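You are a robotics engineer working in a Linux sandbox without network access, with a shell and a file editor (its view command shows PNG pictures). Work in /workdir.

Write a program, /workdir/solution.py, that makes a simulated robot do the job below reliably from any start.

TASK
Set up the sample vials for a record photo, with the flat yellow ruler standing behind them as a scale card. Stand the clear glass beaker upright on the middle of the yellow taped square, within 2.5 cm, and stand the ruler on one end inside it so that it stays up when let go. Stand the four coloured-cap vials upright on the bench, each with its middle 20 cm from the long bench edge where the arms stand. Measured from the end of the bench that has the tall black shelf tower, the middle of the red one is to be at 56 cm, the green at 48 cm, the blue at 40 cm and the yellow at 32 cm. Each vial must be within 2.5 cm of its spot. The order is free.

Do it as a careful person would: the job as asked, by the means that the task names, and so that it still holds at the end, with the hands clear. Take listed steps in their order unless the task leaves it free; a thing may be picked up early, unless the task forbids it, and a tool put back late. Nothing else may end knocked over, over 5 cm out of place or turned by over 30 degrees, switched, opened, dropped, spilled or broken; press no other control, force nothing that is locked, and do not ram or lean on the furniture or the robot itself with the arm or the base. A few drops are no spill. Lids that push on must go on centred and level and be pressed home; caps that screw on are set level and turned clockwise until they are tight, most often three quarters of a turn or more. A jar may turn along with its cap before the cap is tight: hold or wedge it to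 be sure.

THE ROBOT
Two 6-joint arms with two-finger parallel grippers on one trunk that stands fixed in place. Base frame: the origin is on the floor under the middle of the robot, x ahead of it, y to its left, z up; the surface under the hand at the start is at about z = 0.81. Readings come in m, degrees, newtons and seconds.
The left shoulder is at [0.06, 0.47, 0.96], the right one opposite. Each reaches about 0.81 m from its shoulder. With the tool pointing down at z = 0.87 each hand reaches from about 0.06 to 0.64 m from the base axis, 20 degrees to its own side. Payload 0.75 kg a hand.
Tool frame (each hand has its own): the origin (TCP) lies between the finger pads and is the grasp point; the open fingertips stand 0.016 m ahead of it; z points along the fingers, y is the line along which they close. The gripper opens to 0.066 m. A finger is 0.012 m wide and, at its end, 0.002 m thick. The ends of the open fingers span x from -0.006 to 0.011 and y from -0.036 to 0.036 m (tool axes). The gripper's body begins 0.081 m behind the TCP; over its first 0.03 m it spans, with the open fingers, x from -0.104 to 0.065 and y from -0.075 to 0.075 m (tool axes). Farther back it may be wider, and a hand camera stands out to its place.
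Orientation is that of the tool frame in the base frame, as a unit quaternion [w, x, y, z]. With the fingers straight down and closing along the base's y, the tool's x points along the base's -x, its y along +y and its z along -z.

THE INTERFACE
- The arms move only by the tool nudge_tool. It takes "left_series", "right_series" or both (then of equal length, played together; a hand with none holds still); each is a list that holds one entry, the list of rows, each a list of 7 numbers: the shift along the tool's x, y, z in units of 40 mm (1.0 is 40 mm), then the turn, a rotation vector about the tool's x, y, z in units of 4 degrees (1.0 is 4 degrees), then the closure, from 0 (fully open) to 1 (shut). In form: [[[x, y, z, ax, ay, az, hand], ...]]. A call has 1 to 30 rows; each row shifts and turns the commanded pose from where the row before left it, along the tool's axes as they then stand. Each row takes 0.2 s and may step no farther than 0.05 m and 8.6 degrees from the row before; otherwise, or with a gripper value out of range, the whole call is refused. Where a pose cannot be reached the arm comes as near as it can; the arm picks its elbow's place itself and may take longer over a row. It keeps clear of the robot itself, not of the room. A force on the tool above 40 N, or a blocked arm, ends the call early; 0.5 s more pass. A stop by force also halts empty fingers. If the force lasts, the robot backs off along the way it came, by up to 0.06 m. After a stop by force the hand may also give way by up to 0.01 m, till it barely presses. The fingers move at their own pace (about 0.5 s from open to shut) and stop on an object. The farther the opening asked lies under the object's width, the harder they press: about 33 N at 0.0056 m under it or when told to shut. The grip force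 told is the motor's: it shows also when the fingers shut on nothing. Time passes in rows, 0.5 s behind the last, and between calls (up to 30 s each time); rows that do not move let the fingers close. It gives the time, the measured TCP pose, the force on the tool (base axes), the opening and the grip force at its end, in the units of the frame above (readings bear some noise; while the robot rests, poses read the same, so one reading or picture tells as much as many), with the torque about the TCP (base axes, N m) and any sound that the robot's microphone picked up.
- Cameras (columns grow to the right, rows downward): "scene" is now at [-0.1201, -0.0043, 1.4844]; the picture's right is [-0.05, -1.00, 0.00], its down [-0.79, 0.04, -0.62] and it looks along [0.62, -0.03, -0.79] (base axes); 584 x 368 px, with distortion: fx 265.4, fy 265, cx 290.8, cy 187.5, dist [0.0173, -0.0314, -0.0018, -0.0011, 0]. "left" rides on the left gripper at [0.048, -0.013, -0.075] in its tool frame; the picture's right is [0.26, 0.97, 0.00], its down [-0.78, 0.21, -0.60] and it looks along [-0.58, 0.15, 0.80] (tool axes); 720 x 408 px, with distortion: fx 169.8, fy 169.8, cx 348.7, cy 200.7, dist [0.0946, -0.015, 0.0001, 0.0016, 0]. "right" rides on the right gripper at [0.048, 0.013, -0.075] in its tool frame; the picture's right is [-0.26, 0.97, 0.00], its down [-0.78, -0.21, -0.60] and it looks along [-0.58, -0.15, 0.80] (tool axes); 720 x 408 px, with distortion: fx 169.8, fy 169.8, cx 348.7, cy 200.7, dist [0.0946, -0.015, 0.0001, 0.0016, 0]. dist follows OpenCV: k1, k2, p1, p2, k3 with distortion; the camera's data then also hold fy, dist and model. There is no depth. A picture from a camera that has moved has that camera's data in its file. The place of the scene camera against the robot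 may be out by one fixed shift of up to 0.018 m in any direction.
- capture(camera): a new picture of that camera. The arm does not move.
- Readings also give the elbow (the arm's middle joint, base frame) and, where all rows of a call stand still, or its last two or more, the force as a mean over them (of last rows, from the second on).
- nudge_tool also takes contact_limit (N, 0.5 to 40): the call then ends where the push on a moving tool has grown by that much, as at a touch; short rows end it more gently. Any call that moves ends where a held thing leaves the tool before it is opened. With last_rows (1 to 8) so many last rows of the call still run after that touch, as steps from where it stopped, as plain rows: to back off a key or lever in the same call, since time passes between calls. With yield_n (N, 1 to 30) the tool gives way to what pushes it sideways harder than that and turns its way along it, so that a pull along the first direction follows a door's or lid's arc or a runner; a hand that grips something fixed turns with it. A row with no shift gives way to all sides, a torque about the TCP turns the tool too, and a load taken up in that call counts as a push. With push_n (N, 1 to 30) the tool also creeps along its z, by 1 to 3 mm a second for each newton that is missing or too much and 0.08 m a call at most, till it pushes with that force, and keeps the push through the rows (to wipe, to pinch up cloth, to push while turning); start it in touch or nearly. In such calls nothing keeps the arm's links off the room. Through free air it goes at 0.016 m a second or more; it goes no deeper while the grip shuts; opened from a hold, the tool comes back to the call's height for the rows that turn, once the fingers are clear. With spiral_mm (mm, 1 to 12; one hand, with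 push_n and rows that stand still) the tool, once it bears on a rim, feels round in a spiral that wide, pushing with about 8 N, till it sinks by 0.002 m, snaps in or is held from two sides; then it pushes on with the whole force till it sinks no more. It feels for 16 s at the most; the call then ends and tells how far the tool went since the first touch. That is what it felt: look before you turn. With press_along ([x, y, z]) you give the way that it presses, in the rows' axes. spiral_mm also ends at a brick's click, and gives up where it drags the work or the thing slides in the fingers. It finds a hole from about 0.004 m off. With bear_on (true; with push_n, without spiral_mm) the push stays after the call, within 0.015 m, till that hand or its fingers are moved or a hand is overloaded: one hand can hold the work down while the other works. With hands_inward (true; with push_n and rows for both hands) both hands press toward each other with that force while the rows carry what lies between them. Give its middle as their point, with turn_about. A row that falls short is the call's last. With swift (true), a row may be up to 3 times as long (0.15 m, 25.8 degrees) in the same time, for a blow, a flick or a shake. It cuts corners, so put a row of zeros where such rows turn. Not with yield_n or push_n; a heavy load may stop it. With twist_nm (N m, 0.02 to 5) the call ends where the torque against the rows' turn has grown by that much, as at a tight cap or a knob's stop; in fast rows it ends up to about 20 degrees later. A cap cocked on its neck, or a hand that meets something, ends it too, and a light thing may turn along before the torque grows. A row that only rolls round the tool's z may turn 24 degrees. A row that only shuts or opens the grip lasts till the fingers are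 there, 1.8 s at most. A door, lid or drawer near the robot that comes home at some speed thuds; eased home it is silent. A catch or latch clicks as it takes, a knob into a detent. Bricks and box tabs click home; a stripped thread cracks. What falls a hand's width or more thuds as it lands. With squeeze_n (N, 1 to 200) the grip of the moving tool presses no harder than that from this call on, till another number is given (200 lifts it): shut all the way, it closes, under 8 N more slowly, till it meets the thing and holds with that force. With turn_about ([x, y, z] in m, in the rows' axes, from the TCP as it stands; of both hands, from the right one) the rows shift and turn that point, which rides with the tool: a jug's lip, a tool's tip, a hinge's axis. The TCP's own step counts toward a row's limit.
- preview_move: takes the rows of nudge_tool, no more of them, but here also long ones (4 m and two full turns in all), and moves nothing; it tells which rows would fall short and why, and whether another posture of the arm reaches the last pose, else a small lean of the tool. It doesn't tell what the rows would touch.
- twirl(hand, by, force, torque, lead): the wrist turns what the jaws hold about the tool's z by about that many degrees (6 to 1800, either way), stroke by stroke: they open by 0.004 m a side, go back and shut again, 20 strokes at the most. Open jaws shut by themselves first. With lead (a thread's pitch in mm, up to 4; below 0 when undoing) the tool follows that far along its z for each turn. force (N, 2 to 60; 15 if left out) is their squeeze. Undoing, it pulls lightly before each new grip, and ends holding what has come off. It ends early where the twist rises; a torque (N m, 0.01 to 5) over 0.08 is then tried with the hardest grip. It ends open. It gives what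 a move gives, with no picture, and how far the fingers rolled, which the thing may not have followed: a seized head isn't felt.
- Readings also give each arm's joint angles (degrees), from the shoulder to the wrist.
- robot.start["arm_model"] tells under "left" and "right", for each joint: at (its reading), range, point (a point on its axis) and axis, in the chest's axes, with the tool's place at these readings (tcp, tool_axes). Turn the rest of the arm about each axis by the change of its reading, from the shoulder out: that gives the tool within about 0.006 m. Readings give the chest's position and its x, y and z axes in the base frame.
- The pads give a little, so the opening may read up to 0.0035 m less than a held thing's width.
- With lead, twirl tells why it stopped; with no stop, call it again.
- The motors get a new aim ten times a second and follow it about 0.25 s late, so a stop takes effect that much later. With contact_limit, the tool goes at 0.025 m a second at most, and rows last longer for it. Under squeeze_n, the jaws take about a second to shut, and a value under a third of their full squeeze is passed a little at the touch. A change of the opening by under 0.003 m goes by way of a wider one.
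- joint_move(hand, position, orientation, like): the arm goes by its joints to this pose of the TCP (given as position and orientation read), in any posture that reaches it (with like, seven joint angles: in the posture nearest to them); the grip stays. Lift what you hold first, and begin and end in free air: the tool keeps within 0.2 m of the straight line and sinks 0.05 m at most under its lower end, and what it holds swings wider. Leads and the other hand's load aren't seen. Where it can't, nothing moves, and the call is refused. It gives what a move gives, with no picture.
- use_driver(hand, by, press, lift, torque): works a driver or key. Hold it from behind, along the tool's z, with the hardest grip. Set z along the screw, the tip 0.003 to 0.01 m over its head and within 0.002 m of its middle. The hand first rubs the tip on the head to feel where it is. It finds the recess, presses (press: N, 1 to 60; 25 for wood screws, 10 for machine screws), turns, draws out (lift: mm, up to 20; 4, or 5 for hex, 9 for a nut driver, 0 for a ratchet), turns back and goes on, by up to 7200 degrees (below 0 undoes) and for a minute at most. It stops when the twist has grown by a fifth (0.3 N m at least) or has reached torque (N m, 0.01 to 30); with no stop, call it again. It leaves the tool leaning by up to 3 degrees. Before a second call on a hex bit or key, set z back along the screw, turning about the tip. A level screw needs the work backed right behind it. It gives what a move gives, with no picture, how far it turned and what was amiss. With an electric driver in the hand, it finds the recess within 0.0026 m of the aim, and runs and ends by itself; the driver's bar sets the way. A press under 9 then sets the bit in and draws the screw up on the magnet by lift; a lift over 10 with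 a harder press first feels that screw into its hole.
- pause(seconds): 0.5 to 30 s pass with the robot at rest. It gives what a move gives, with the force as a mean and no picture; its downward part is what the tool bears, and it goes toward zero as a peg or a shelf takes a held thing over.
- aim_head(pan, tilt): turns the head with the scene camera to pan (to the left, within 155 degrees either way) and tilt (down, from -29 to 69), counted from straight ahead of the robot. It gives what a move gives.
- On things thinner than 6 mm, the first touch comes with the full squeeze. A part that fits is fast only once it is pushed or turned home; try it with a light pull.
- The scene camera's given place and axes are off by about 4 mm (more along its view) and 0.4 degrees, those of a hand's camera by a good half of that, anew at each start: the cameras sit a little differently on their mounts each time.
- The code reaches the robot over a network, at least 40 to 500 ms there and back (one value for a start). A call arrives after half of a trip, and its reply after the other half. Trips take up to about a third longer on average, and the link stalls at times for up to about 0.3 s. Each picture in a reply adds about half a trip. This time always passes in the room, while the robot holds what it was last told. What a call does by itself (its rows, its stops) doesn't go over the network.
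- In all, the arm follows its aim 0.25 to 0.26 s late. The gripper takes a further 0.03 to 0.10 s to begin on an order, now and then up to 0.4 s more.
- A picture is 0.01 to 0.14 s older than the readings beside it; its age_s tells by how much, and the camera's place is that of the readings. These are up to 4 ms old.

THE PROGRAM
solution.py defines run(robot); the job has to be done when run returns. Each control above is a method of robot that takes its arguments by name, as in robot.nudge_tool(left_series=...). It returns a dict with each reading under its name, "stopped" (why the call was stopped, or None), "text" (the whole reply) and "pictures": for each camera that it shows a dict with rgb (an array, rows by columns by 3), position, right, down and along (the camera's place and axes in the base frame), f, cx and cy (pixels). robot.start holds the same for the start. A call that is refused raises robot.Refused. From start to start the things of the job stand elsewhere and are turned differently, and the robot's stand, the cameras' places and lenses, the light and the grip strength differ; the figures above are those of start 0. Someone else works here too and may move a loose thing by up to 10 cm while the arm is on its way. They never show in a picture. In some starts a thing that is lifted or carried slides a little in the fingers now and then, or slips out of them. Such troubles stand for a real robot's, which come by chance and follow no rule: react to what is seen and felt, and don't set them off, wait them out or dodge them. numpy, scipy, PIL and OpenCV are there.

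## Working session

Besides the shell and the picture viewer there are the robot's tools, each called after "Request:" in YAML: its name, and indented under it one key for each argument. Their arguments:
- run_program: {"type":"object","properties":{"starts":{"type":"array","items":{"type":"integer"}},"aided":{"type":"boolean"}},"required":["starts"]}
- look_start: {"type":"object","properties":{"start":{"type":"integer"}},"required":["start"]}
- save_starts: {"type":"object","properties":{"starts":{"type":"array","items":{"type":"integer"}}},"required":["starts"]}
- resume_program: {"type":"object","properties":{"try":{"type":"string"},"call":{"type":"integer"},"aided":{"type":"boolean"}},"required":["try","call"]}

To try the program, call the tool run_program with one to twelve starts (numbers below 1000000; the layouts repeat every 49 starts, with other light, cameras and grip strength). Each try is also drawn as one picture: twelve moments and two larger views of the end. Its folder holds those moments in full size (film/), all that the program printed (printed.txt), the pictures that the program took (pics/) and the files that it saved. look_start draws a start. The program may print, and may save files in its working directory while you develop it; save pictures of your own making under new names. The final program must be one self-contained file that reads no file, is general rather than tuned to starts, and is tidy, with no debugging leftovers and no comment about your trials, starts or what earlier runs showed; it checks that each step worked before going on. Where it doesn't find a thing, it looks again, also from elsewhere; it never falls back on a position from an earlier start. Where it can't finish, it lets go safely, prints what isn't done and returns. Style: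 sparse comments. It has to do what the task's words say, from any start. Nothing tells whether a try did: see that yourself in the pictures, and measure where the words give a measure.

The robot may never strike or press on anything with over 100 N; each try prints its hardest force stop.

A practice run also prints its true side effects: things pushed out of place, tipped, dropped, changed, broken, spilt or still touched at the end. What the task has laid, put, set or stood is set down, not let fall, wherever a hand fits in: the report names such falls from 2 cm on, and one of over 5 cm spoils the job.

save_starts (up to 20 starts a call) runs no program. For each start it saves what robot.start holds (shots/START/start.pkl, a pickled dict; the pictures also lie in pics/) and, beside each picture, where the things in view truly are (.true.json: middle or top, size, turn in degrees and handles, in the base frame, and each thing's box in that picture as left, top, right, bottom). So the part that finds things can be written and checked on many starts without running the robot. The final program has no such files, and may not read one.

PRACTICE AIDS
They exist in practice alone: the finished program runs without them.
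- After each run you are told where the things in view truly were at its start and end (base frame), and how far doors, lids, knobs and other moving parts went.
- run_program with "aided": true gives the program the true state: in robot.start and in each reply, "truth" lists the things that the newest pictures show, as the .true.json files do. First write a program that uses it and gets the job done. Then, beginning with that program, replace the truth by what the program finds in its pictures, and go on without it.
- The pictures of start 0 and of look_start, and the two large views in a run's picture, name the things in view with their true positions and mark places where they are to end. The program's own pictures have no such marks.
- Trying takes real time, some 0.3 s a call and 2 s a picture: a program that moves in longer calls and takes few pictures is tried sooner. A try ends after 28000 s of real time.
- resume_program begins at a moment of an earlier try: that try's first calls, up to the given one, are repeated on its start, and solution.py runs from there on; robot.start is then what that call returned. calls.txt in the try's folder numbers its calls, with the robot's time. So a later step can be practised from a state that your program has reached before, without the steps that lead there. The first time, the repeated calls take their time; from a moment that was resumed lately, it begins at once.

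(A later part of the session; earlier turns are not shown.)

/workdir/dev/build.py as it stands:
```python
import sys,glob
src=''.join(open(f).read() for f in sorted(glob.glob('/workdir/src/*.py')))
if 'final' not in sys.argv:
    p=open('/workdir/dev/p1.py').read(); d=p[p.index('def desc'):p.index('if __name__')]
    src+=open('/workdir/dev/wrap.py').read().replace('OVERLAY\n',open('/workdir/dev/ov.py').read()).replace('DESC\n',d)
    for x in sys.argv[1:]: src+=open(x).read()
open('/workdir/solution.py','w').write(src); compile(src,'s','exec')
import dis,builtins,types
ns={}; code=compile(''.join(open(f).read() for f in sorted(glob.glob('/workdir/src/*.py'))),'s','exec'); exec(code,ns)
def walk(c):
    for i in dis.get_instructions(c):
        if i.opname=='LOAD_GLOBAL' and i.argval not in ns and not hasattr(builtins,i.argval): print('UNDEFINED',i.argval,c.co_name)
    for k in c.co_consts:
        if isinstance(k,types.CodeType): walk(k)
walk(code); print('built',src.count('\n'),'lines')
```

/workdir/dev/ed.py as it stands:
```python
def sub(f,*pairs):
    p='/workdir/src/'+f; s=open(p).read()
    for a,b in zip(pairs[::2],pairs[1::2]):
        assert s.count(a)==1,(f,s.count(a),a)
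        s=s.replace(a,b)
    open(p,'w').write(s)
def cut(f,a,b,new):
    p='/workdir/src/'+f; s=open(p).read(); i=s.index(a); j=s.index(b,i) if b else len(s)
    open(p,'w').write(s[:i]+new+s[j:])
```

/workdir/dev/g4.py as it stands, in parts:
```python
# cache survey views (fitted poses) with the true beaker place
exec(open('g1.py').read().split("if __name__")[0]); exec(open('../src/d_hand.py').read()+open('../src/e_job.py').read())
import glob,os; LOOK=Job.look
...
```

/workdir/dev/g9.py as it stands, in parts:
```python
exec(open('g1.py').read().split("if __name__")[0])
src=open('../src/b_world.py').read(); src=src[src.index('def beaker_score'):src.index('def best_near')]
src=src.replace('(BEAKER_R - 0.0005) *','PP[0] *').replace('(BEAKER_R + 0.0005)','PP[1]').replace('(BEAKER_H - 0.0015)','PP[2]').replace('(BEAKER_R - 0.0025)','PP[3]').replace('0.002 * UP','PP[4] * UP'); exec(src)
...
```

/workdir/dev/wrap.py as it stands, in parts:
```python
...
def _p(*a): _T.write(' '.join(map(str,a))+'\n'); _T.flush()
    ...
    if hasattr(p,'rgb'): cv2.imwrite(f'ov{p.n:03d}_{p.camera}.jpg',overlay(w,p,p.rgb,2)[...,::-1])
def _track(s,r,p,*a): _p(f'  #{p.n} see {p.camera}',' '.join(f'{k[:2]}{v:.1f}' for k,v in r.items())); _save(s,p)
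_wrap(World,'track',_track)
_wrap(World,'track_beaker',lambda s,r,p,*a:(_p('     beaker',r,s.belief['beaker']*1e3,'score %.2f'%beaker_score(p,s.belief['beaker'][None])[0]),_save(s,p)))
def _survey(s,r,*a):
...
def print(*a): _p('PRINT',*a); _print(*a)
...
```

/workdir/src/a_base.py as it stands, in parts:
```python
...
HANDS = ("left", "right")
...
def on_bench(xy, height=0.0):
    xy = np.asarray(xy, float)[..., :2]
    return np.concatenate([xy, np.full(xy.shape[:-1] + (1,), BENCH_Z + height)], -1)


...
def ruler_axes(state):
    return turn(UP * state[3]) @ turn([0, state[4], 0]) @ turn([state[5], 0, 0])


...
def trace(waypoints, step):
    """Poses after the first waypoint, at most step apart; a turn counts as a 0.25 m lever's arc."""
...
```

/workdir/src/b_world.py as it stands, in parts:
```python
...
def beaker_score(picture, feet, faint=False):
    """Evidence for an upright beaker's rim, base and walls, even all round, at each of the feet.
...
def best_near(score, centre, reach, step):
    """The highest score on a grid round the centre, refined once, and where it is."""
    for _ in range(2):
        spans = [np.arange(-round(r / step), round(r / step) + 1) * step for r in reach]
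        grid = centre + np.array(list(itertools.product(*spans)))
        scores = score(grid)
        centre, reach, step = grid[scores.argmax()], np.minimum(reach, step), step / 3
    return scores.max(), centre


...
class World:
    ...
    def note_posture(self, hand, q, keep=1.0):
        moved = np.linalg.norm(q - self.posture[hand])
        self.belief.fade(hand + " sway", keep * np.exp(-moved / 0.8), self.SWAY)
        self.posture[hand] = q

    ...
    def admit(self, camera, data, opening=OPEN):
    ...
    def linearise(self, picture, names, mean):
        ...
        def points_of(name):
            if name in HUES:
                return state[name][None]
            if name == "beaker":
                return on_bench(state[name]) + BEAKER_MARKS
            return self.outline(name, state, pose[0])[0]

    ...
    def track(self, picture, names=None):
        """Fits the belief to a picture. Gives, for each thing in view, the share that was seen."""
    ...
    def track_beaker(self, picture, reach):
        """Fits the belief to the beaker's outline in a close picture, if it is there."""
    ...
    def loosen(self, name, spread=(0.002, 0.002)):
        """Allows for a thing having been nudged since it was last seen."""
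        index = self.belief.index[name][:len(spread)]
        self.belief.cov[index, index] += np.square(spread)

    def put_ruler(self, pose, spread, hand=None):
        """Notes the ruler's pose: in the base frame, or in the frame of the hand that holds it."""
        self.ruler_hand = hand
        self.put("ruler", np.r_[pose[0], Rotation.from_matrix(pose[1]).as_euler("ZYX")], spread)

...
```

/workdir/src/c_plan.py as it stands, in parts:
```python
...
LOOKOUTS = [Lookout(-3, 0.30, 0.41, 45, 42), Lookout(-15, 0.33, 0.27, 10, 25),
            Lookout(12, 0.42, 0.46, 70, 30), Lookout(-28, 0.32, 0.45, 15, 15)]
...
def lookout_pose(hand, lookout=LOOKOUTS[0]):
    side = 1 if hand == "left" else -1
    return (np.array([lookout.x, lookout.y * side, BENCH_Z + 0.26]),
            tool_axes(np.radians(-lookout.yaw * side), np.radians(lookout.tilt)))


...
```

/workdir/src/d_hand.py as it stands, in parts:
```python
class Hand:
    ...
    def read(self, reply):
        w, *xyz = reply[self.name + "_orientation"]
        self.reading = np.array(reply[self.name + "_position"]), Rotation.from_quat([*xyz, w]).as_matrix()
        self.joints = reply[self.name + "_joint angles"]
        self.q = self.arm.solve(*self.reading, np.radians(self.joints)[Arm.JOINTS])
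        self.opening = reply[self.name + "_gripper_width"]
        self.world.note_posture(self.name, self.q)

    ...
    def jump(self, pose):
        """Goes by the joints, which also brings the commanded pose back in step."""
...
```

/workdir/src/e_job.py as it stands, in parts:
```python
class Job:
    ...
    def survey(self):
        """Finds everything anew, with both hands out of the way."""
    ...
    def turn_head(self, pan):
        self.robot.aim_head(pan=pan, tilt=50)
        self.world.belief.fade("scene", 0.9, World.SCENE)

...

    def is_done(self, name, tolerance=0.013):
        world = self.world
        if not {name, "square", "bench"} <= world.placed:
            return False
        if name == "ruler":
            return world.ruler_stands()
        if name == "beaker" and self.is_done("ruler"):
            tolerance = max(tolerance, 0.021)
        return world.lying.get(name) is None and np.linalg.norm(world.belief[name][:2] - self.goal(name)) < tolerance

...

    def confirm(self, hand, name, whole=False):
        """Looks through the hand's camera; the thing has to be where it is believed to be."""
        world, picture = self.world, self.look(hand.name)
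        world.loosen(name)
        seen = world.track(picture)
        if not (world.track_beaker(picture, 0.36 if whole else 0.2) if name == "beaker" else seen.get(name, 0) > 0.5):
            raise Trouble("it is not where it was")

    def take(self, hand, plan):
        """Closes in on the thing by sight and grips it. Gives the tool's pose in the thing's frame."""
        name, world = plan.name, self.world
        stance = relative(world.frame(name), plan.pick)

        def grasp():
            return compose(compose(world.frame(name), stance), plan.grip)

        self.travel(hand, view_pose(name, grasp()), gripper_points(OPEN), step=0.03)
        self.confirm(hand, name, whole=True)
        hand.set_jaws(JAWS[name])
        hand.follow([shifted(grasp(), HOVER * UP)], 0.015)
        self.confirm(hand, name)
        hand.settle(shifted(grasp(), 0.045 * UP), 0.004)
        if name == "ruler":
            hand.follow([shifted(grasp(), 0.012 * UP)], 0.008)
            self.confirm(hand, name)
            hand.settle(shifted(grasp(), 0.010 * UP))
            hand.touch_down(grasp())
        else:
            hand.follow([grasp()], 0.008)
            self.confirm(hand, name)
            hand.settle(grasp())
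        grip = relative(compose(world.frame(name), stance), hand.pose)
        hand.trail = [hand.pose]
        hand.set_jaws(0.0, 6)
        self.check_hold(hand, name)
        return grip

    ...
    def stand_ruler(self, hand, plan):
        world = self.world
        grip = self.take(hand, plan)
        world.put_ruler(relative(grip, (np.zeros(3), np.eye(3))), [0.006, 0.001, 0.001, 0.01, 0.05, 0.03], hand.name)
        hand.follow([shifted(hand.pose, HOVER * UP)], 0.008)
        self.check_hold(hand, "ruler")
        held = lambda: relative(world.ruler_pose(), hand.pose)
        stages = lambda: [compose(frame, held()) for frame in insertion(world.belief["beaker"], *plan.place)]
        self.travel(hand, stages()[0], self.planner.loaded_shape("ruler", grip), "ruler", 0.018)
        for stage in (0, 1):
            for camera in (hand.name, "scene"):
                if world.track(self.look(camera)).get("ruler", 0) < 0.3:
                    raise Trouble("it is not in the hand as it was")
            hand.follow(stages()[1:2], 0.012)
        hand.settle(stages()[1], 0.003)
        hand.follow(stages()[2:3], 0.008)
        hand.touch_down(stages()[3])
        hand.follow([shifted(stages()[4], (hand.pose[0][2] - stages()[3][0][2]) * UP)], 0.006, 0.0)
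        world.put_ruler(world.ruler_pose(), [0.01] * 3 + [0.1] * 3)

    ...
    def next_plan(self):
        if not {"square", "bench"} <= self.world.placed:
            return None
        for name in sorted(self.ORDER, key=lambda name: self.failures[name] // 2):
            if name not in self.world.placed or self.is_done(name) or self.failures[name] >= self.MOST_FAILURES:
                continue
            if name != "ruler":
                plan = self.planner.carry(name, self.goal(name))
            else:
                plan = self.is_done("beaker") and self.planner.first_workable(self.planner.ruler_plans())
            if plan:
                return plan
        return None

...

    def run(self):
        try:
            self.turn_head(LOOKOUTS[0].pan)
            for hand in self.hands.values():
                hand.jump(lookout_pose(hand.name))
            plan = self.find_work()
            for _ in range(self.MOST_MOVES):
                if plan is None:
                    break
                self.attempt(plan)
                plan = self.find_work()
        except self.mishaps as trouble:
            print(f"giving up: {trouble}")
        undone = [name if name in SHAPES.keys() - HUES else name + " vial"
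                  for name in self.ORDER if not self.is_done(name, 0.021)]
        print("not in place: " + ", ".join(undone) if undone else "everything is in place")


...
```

```bash
cd /workdir/dev; python3 - <<'E'
from ed import *
sub('e_job.py','''        if not (world.track_beaker(picture, 0.36 if whole else 0.2) if name == "beaker" else seen.get(name, 0) > 0.5):
            raise''','''        if not (world.track_beaker(picture, reach) if name == "beaker" else seen.get(name, 0) > 0.5):
            world.loosen(hand.name, np.radians([0.7] * 6))
            raise''','def confirm(self, hand, name, whole=False):','def confirm(self, hand, name, reach=0.007):','self.confirm(hand, name, whole=True)','self.confirm(hand, name, 0.018)',
'''        for stage in (0, 1):
            for camera''','''        for _ in range(2):
            world.loosen_grip()
            for camera''',
'self.failures[name] // 2','self.failures[name] // 3',
'''    def run(self):
        try:
            self.turn_head(LOOKOUTS[0].pan)
            for hand in self.hands.values():
                hand.jump(lookout_pose(hand.name))
''','''    def prepare(self):
        """Parks the hands, and learns the arms' errors from there and from their first pictures."""
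        world = self.world
        first = [world.admit(hand, self.robot.start["pictures"][hand]) for hand in HANDS]
        self.turn_head(LOOKOUTS[0].pan)
        for hand in self.hands.values():
            hand.jump(lookout_pose(hand.name))
        self.survey()
        for picture in first:
            world.note_posture(picture.camera, picture.joints)
            world.track(picture)

    def run(self):
        try:
            self.prepare()
''','def is_done(self, name, tolerance=0.013):','def is_done(self, name, tolerance=0.011):',
'''        if name == "beaker" and self.is_done("ruler"):
            tolerance = max(tolerance, 0.021)
''','''        if name == "beaker":
            tolerance = max(tolerance, 0.021 if self.is_done("ruler") else 0.014)
''')
sub('b_world.py','''    def put_ruler(''','''    def loosen_grip(self):
        """Allows for the held ruler having slid along its length or swung between the pads."""
        along = np.r_[ruler_axes(self.belief["ruler"])[:, 0], 0, 0, 0]
        index = self.belief.index["ruler"]
        self.belief.cov[np.ix_(index, index)] += np.outer(along, along) * 0.012 ** 2
        self.loosen("ruler", [0.002, 0.0, 0.002, 0.02, 0.05, 0.03])

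    def put_ruler(''','"""Allows for a thing having been nudged since it was last seen."""','"""Widens a block\'s uncertainty, as for a thing that may have been nudged."""')
p='wrap.py'; s=open(p).read()
s=s.replace("_p(f'  #{p.n} see","_p(f'  #{getattr(p,\"n\",0)} see").replace("beaker_score(p,s.belief['beaker'][None])[0]","beaker_score(p,on_bench(s.belief['beaker'])[None])[0]")
open(p,'w').write(s)
E
python3 build.py
cat > rep.py <<'E'
# short report of a run: plans, troubles, true tilts in hand
import sys,glob,re
for d in sorted(glob.glob(f'/workdir/runs/{sys.argv[1]}*')):
    L=open(d+'/trace.txt').read().split('\n'); out=[]
    for i,l in enumerate(L):
        if l.startswith('PLAN'): out.append(' '.join(l.split()[1:4]))
        if l.startswith(('PRINT','   STOP','Trace')): out.append('** '+[x for x in L[:i] if x.startswith('  #')][-1].split()[0]+' '+l.strip()[:110])
        for m in re.finditer(r'(eaker|vial)\[[^\]]*\]t(\d+)',l):
            if int(m[2])>3: out.append(f'({m[1][0]}{m[2]})')
    print(d.split('/')[-1],' | '.join(out))
E
python3 rep.py 011_start0
```

```text
built 1548 lines
011_start0 be:r c4.9 t56 | (e12) | (e12) | be:r c3.5 t50 | (e9) | (e9) | be:r c3.1 t50 | ru:r c1.7 t8 | bl:r c0.0 t20 | ye:r c0.0 t20 | gr:l c0.6 t35 | re:l c0.0 t20 | NONE | ** #207 PRINT everything is in place
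```

Request:
run_program:
  starts: [1,3,4,6,7,16]
  aided: true

```text
start 1: the program ran to its end; ended at 381 s after 184 calls; force stops 0; side effects: none; picture: runs/012_start1/film.png
truly, at the start (base frame, m): sample vial middle [0.429, 0.205, 0.833], turned -17.0 degrees; black bench top [0.588, 0.165, 0.81], turned -90.0 degrees; sample vial middle [0.518, 0.198, 0.833], turned -54.0 degrees; lab beaker middle [0.576, -0.223, 0.857], turned -51.0 degrees; yellow taped square top [0.542, -0.01, 0.81], turned -90.0 degrees; ruler middle [0.342, 0.014, 0.811], turned 100.0 degrees; sample vial middle [0.407, -0.262, 0.833], turned -69.0 degrees; sample vial middle [0.482, -0.233, 0.833], turned -28.0 degrees; microplate lid middle [0.602, 0.14, 0.823], turned -90.0 degrees; microplate middle [0.602, 0.14, 0.817], turned -90.0 degrees
truly, at the end (base frame, m): sample vial middle [0.433, 0.112, 0.833], turned -25.0 degrees; black bench top [0.588, 0.165, 0.81], turned -90.0 degrees; sample vial middle [0.435, 0.029, 0.833], turned -73.0 degrees; lab beaker middle [0.538, -0.012, 0.857], turned -50.0 degrees; yellow taped square top [0.542, -0.01, 0.81], turned -90.0 degrees; ruler middle [0.586, -0.034, 0.951], turned 156.0 degrees; sample vial middle [0.433, -0.043, 0.833], turned -53.0 degrees; sample vial middle [0.437, -0.12, 0.833], turned -14.0 degrees; microplate middle [0.61, 0.485, 0.817], turned -88.0 degrees; vial rack middle [0.615, 0.31, 0.824], turned -90.0 degrees; twenty gram test weight middle [0.61, 0.626, 0.827], turned -90.0 degrees
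truly, parts that move: front clamp jaw slides from -1 (shut) to 3 (open) mm: -1.1 at the start, -1.1 to -1.1 on the way, -1.1 at the end; rear clamp jaw slides from -1 (shut) to 3 (open) mm: -1.1 at the start, -1.1 to -1.1 on the way, -1.1 at the end; clamp valve turns from 0 (shut) to 90 (open) degrees: 0 at the start, 0 to 0 on the way, 0 at the end; emergency stop slides from 0 (shut) to 6 (open) mm: 0 at the start, 0 to 0 on the way, 0 at the end; air pump switch turns from 0 (shut) to 90 (open) degrees: 0 at the start, 0 to 0 on the way, 0 at the end
ruler: the left arm was stopped: stopped in row 13 (left hand): the held thing left the tool; the commanded pose is now the measured one
everything is in place

start 3: the program ran to its end; ended at 493 s after 208 calls; force stops 0; side effects: none; picture: runs/012_start3/film.png
truly, at the start (base frame, m): sample vial middle [0.472, 0.241, 0.833], turned 31.0 degrees; black bench top [0.638, 0.165, 0.81], turned -90.0 degrees; sample vial middle [0.554, 0.215, 0.833], turned 8.0 degrees; lab beaker middle [0.699, -0.184, 0.857], turned -77.0 degrees; yellow taped square top [0.592, -0.01, 0.81], turned -90.0 degrees; ruler middle [0.38, -0.007, 0.811], turned -83.0 degrees; sample vial middle [0.453, -0.269, 0.833], turned -53.0 degrees; sample vial middle [0.525, -0.264, 0.833], turned -60.0 degrees; hundred gram test weight middle [0.657, 0.692, 0.835], turned -90.0 degrees; fifty gram test weight middle [0.657, 0.657, 0.831], turned -90.0 degrees; twenty gram test weight middle [0.657, 0.626, 0.827], turned -90.0 degrees; test weight stand middle [0.657, 0.66, 0.818], turned -90.0 degrees
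truly, at the end (base frame, m): sample vial middle [0.487, 0.112, 0.833], turned 20.0 degrees; black bench top [0.638, 0.165, 0.81], turned -90.0 degrees; sample vial middle [0.486, 0.033, 0.833], turned 14.0 degrees; lab beaker middle [0.594, -0.008, 0.857], turned -66.0 degrees; yellow taped square top [0.592, -0.01, 0.81], turned -90.0 degrees; ruler middle [0.642, 0.009, 0.951], turned -158.0 degrees; sample vial middle [0.488, -0.047, 0.833], turned -10.0 degrees; sample vial middle [0.491, -0.127, 0.833], turned -42.0 degrees; microplate middle [0.657, 0.485, 0.817], turned -88.0 degrees
truly, parts that move: front clamp jaw slides from -1 (shut) to 3 (open) mm: -1.1 at the start, -1.1 to -1.1 on the way, -1.1 at the end; rear clamp jaw slides from -1 (shut) to 3 (open) mm: -1.1 at the start, -1.1 to -1.1 on the way, -1.1 at the end; clamp valve turns from 0 (shut) to 90 (open) degrees: 0 at the start, 0 to 0 on the way, 0 at the end; air pump switch turns from 0 (shut) to 90 (open) degrees: 0 at the start, 0 to 0 on the way, 0 at the end; emergency stop slides from 0 (shut) to 6 (open) mm: 0 at the start, 0 to 0 on the way, 0 at the end
ruler: it is not in the hand as it was
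everything is in place

start 4: the program ran to its end; ended at 353 s after 159 calls; force stops 0; side effects: none; picture: runs/012_start4/film.png
truly, at the start (base frame, m): sample vial middle [0.427, 0.249, 0.833], turned -91.0 degrees; black bench top [0.588, 0.165, 0.81], turned -90.0 degrees; sample vial middle [0.507, 0.209, 0.833], turned -56.0 degrees; lab beaker middle [0.637, -0.193, 0.857], turned -141.0 degrees; yellow taped square top [0.542, -0.01, 0.81], turned -90.0 degrees; ruler middle [0.349, -0.081, 0.811], turned 91.0 degrees; sample vial middle [0.394, -0.225, 0.833], turned 134.0 degrees; sample vial middle [0.482, -0.214, 0.833], turned -26.0 degrees; microplate lid middle [0.594, 0.14, 0.823], turned -90.0 degrees; microplate middle [0.594, 0.14, 0.817], turned -90.0 degrees
truly, at the end (base frame, m): sample vial middle [0.436, 0.113, 0.833], turned -102.0 degrees; black bench top [0.588, 0.165, 0.81], turned -90.0 degrees; sample vial middle [0.435, 0.032, 0.833], turned -86.0 degrees; lab beaker middle [0.549, -0.003, 0.857], turned -128.0 degrees; yellow taped square top [0.542, -0.01, 0.81], turned -90.0 degrees; ruler middle [0.597, 0.017, 0.95], turned 22.0 degrees; sample vial middle [0.436, -0.045, 0.833], turned 148.0 degrees; sample vial middle [0.436, -0.124, 0.833], turned -14.0 degrees; microplate middle [0.602, 0.485, 0.817], turned -88.0 degrees; vial rack middle [0.607, 0.31, 0.824], turned -90.0 degrees; twenty gram test weight middle [0.602, 0.626, 0.827], turned -90.0 degrees
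truly, parts that move: front clamp jaw slides from -1 (shut) to 3 (open) mm: -1.1 at the start, -1.1 to -1.1 on the way, -1.1 at the end; rear clamp jaw slides from -1 (shut) to 3 (open) mm: -1.1 at the start, -1.1 to -1.1 on the way, -1.1 at the end; clamp valve turns from 0 (shut) to 90 (open) degrees: 0 at the start, 0 to 0 on the way, 0 at the end; air pump switch turns from 0 (shut) to 90 (open) degrees: 0 at the start, 0 to 0 on the way, 0 at the end; emergency stop slides from 0 (shut) to 6 (open) mm: 0 at the start, 0 to 0 on the way, 0 at the end
everything is in place

start 6: the program ran to its end; ended at 304 s after 157 calls; force stops 0; side effects: none; picture: runs/012_start6/film.png
truly, at the start (base frame, m): sample vial middle [0.382, 0.286, 0.833], turned 29.0 degrees; black bench top [0.588, 0.215, 0.81], turned -90.0 degrees; sample vial middle [0.46, 0.238, 0.833], turned 5.0 degrees; lab beaker middle [0.456, -0.114, 0.857], turned -166.0 degrees; yellow taped square top [0.542, 0.04, 0.81], turned -90.0 degrees; ruler middle [0.313, 0.072, 0.811], turned 87.0 degrees; sample vial middle [0.35, -0.231, 0.833], turned 59.0 degrees; sample vial middle [0.42, -0.252, 0.833], turned -55.0 degrees; microplate lid middle [0.542, 0.159, 0.823], turned -90.0 degrees; microplate middle [0.542, 0.159, 0.817], turned -90.0 degrees
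truly, at the end (base frame, m): sample vial middle [0.438, 0.163, 0.833], turned 15.0 degrees; black bench top [0.588, 0.215, 0.81], turned -90.0 degrees; sample vial middle [0.438, 0.084, 0.833], turned -11.0 degrees; lab beaker middle [0.548, 0.051, 0.857], turned -164.0 degrees; yellow taped square top [0.542, 0.04, 0.81], turned -90.0 degrees; ruler middle [0.6, 0.039, 0.95], turned 166.0 degrees; sample vial middle [0.437, 0.007, 0.833], turned 96.0 degrees; sample vial middle [0.435, -0.074, 0.833], turned -40.0 degrees; vial rack middle [0.555, 0.329, 0.824], turned -90.0 degrees; microplate middle [0.55, 0.504, 0.817], turned -88.0 degrees; twenty gram test weight middle [0.55, 0.645, 0.827], turned -90.0 degrees; microplate lid middle [0.542, 0.159, 0.823], turned -90.0 degrees; microplate middle [0.542, 0.159, 0.817], turned -90.0 degrees; test weight stand middle [0.55, 0.679, 0.818], turned -90.0 degrees
truly, parts that move: front clamp jaw slides from -1 (shut) to 3 (open) mm: -1.1 at the start, -1.1 to -1.1 on the way, -1.1 at the end; rear clamp jaw slides from -1 (shut) to 3 (open) mm: -1.1 at the start, -1.1 to -1.1 on the way, -1.1 at the end; clamp valve turns from 0 (shut) to 90 (open) degrees: 0 at the start, 0 to 0 on the way, 0 at the end; air pump switch turns from 0 (shut) to 90 (open) degrees: 0 at the start, 0 to 0 on the way, 0 at the end; emergency stop slides from 0 (shut) to 6 (open) mm: 0 at the start, 0 to 0 on the way, 0 at the end
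everything is in place

start 7: the program ran to its end; ended at 329 s after 171 calls; force stops 0; side effects: none; picture: runs/012_start7/film.png
truly, at the start (base frame, m): sample vial middle [0.379, 0.201, 0.833], turned 93.0 degrees; black bench top [0.588, 0.165, 0.81], turned -90.0 degrees; sample vial middle [0.445, 0.21, 0.833], turned -135.0 degrees; lab beaker middle [0.623, -0.271, 0.857], turned 0.0 degrees; yellow taped square top [0.542, -0.01, 0.81], turned -90.0 degrees; ruler middle [0.305, 0.013, 0.811], turned 108.0 degrees; sample vial middle [0.361, -0.282, 0.833], turned 168.0 degrees; sample vial middle [0.45, -0.279, 0.833], turned -43.0 degrees; microplate lid middle [0.542, 0.102, 0.823], turned -90.0 degrees; microplate middle [0.542, 0.102, 0.817], turned -90.0 degrees; vial rack middle [0.555, 0.272, 0.824], turned -90.0 degrees
truly, at the end (base frame, m): sample vial middle [0.438, 0.112, 0.833], turned 90.0 degrees; black bench top [0.588, 0.165, 0.81], turned -90.0 degrees; sample vial middle [0.436, 0.034, 0.833], turned -174.0 degrees; lab beaker middle [0.547, -0.001, 0.857], turned 20.0 degrees; yellow taped square top [0.542, -0.01, 0.81], turned -90.0 degrees; ruler middle [0.595, -0.02, 0.952], turned 157.0 degrees; sample vial middle [0.434, -0.046, 0.833], turned -126.0 degrees; sample vial middle [0.436, -0.123, 0.833], turned -27.0 degrees; microplate middle [0.55, 0.447, 0.817], turned -88.0 degrees; vial rack middle [0.555, 0.272, 0.824], turned -90.0 degrees; twenty gram test weight middle [0.55, 0.588, 0.827], turned -90.0 degrees; fifty gram test weight middle [0.55, 0.619, 0.831], turned -90.0 degrees; test weight stand middle [0.55, 0.622, 0.818], turned -90.0 degrees; hundred gram test weight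 middle [0.55, 0.654, 0.835], turned -90.0 degrees
truly, parts that move: front clamp jaw slides from -1 (shut) to 3 (open) mm: -1.1 at the start, -1.1 to -1.1 on the way, -1.1 at the end; rear clamp jaw slides from -1 (shut) to 3 (open) mm: -1.1 at the start, -1.1 to -1.1 on the way, -1.1 at the end; clamp valve turns from 0 (shut) to 90 (open) degrees: 0 at the start, 0 to 0 on the way, 0 at the end; air pump switch turns from 0 (shut) to 90 (open) degrees: 0 at the start, 0 to 0 on the way, 0 at the end; emergency stop slides from 0 (shut) to 6 (open) mm: 0 at the start, 0 to 0 on the way, 0 at the end
beaker: it is not where it was
everything is in place

start 16: the program ran to its end; ended at 304 s after 160 calls; force stops 0; side effects: none; picture: runs/012_start16/film.png
truly, at the start (base frame, m): sample vial middle [0.391, 0.291, 0.833], turned -92.0 degrees; black bench top [0.588, 0.215, 0.81], turned -90.0 degrees; sample vial middle [0.476, 0.267, 0.833], turned -78.0 degrees; lab beaker middle [0.519, -0.027, 0.857], turned 124.0 degrees; yellow taped square top [0.542, 0.04, 0.81], turned -90.0 degrees; ruler middle [0.318, 0.029, 0.811], turned -63.0 degrees; sample vial middle [0.364, -0.141, 0.833], turned -29.0 degrees; sample vial middle [0.444, -0.163, 0.833], turned -139.0 degrees; microplate lid middle [0.569, 0.19, 0.823], turned -90.0 degrees; microplate middle [0.569, 0.19, 0.817], turned -90.0 degrees
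truly, at the end (base frame, m): sample vial middle [0.437, 0.165, 0.833], turned -114.0 degrees; black bench top [0.588, 0.215, 0.81], turned -90.0 degrees; sample vial middle [0.435, 0.087, 0.833], turned -97.0 degrees; lab beaker middle [0.546, 0.031, 0.857], turned 137.0 degrees; yellow taped square top [0.542, 0.04, 0.81], turned -90.0 degrees; ruler middle [0.597, 0.018, 0.95], turned -14.0 degrees; sample vial middle [0.437, 0.009, 0.833], turned 0.0 degrees; sample vial middle [0.436, -0.07, 0.833], turned -130.0 degrees; vial rack middle [0.582, 0.36, 0.824], turned -90.0 degrees; microplate middle [0.577, 0.535, 0.817], turned -88.0 degrees; microplate lid middle [0.569, 0.19, 0.823], turned -90.0 degrees; microplate middle [0.569, 0.19, 0.817], turned -90.0 degrees
truly, parts that move: front clamp jaw slides from -1 (shut) to 3 (open) mm: -1.1 at the start, -1.1 to -1.1 on the way, -1.1 at the end; rear clamp jaw slides from -1 (shut) to 3 (open) mm: -1.1 at the start, -1.1 to -1.1 on the way, -1.1 at the end; clamp valve turns from 0 (shut) to 90 (open) degrees: 0 at the start, 0 to 0 on the way, 0 at the end; air pump switch turns from 0 (shut) to 90 (open) degrees: 0 at the start, 0 to 0 on the way, 0 at the end; emergency stop slides from 0 (shut) to 6 (open) mm: 0 at the start, 0 to 0 on the way, 0 at the end
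everything is in place
```

```bash
cd /workdir/dev; python3 rep.py 012; grep -B8 -A12 "STOP" ../runs/012_start1/trace.txt | cut -c1-170 | grep -v "^ *T *$"; echo; grep -B14 "PRINT ruler" ../runs/012_start3/trace.txt | cut -c1-170| grep -v "^ *T *$"; grep -B5 "PRINT beaker" ../runs/012_start7/trace.txt | cut -c1-170| grep -v "^ *T *$"; grep SURVEY ../runs/012_start7/trace.txt | head -4 | cut -c1-60
```

```text
012_start1 be:r c3.8 t50 | ru:l c2.9 t16 | ** #46 STOP time_s: 99.4 | ** #46 PRINT ruler: the left arm was stopped: stopped in row 13 (left hand): the held thing left the tool; the comman | ru:l c3.5 t16 | bl:r c0.1 t20 | ye:r c0.0 t20 | gr:l c0.1 t28 | re:l c0.0 t20 | NONE | ** #184 PRINT everything is in place
012_start16 be:l c4.9 t56 | ru:l c1.0 t8 | bl:r c0.6 t35 | ye:r c0.0 t20 | gr:l c0.0 t20 | re:l c0.1 t20 | NONE | ** #160 PRINT everything is in place
012_start3 be:r c9.1 t56 | (e4) | ru:r c4.8 t16 | ** #47 PRINT ruler: it is not in the hand as it was | be:l c9.0 t56 | ru:r c4.7 t16 | bl:r c0.4 t28 | ye:r c0.0 t20 | gr:l c0.5 t35 | re:l c0.0 t20 | NONE | ** #208 PRINT everything is in place
012_start4 be:r c4.1 t50 | ru:r c2.3 t8 | bl:r c0.2 t20 | ye:r c0.0 t20 | gr:l c0.1 t28 | re:l c0.0 t20 | NONE | ** #159 PRINT everything is in place
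012_start6 be:r c6.9 t56 | (e4) | (e9) | ru:l c0.9 t8 | bl:r c0.6 t35 | ye:r c0.0 t20 | gr:l c0.0 t20 | re:l c0.1 t20 | NONE | ** #157 PRINT everything is in place
012_start7 be:r c3.9 t50 | ** #14 PRINT beaker: it is not where it was | be:r c3.8 t50 | ru:l c2.2 t8 | bl:r c0.2 t20 | ye:r c0.0 t20 | gr:l c0.2 t28 | re:l c0.0 t20 | NONE | ** #171 PRINT everything is in place
  #40 see left sq1.0 ru1.0 be0.3 ye1.0 bl1.0
  #41 l to [341.  14. 872.] err [ 0.6  0.6 -2.6] rot 0.2 F [ 3. -2. -2.] w 56.3 (0.008, 0.7)
  #42 l to [341.  14. 839.] err [ 1.1 -1.3 -0.3] rot 0.2 F [-0.  0. -2.] w 56.3 (0.008,)
  #43 see left sq1.0 ru1.0 be0.3 ye1.0 bl1.0
  #44 l to [341.  14. 821.] err [2.  0.9 9.6] rot 0.9 F [-2. 10.  8.] w 56.6 (0.005, 0.0)
  #45 l jaws 0.0 -> 33.2 19.8 [341.6  14.  831. ]
  #46 l to [342.  14. 886.] err [ 1.1 -1.   2.1] rot 0.4 F [  9. -11.   2.] w 33.2 (0.008,)
   STOP time_s: 99.4
left_position: [0.4032, 0.0044, 0.9597]
left_orientation: [0.142, 0.315, 0.937, -0.053]
left_contact_force: [15.1, -21.8, 3.1]
left_ft_torque: [0.22, 0.04, 0.03]
left_gripper_width: 0.0001
left_finger_force: 15.8
left_joint angles: [55.2, 35.2, 0.0, 58.8, -5.1, 69.5, 19.1]
left_elbow: [0.1856, 0.2884, 1.1702]
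right_position: [0.2988, -0.407, 1.0734]
right_orientation: [0.337, -0.358, 
PRINT ruler: the left arm was stopped: stopped in row 13 (left hand): the held thing left the tool; the commanded pose is now the measured one
  #48 l jaws 0.056 -> 56.5 0.1 [404.9  15.2 973.7]

  #36 r to [379. -35. 882.] err [0.7 1.3 1.7] rot 0.4 F [-1.  1. -2.] w 55.9 (0.015,)
  #37 see right sq1.0 ru1.0 be1.0 re1.0
  #38 r to [379. -36. 872.] err [-0.1  0.2 -1.1] rot 0.2 F [-5. -5. -4.] w 55.9 (0.008, 0.7)
  #39 r to [379. -36. 839.] err [0.5 0.7 2.6] rot 0.2 F [-7. -7. -3.] w 55.9 (0.008,)
  #40 see right sq0.5 ru1.0 be0.9 re1.0
  #41 r to [378. -36. 837.] err [ 0.5 -0.2  0.4] rot 0.2 F [-4. -6. -4.] w 55.9 (0.008, 0.7)
  #42 r to [378. -36. 821.] err [1.4 0.2 8.4] rot 0.5 F [-10. -11.   2.] w 55.9 (0.005, 0.0)
  #43 r jaws 0.0 -> 32.9 26.5 [380.  -35.  830.7]
  #44 r to [380. -35. 886.] err [2.6 0.8 1.2] rot 0.4 F [ 0. -0. -2.] w 32.9 (0.008,)
  #46 r to [ 537.  -44. 1065.] err [ 2.3 -0.2 -2.1] rot 0.4 F [3. 2. 0.] w 32.9 (0.018,)
      T ruler[ 576  -24 1079]t52
  #47 see right ru0.0
PRINT ruler: it is not in the hand as it was
  #12 r jaws 0.028 -> 28.3 0.1 [ 548.7 -327.   987.2]
  #13 r to [ 599. -254.  960.] err [ 2.4 -1.8 -1.4] rot 0.6 F [14.  3. -1.] w 28.3 (0.015,)
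  #14 see right sq0.7 re1.0 gr1.0
     beaker False [ 624.  -274.1] score -0.02
PRINT beaker: it is not where it was
SURVEY t=6 bea[ 625. -272.] ben[ 234. -446.] blu[ 361. -284.
SURVEY t=6 bea[ 624. -273.] ben[ 233. -447.] blu[ 359. -284.
SURVEY t=37 bea[ 550. -233.] ben[ 233. -447.] blu[ 360. -284
SURVEY t=86 bea[550.  -1.] ben[ 233. -448.] blu[ 360. -284.]
```

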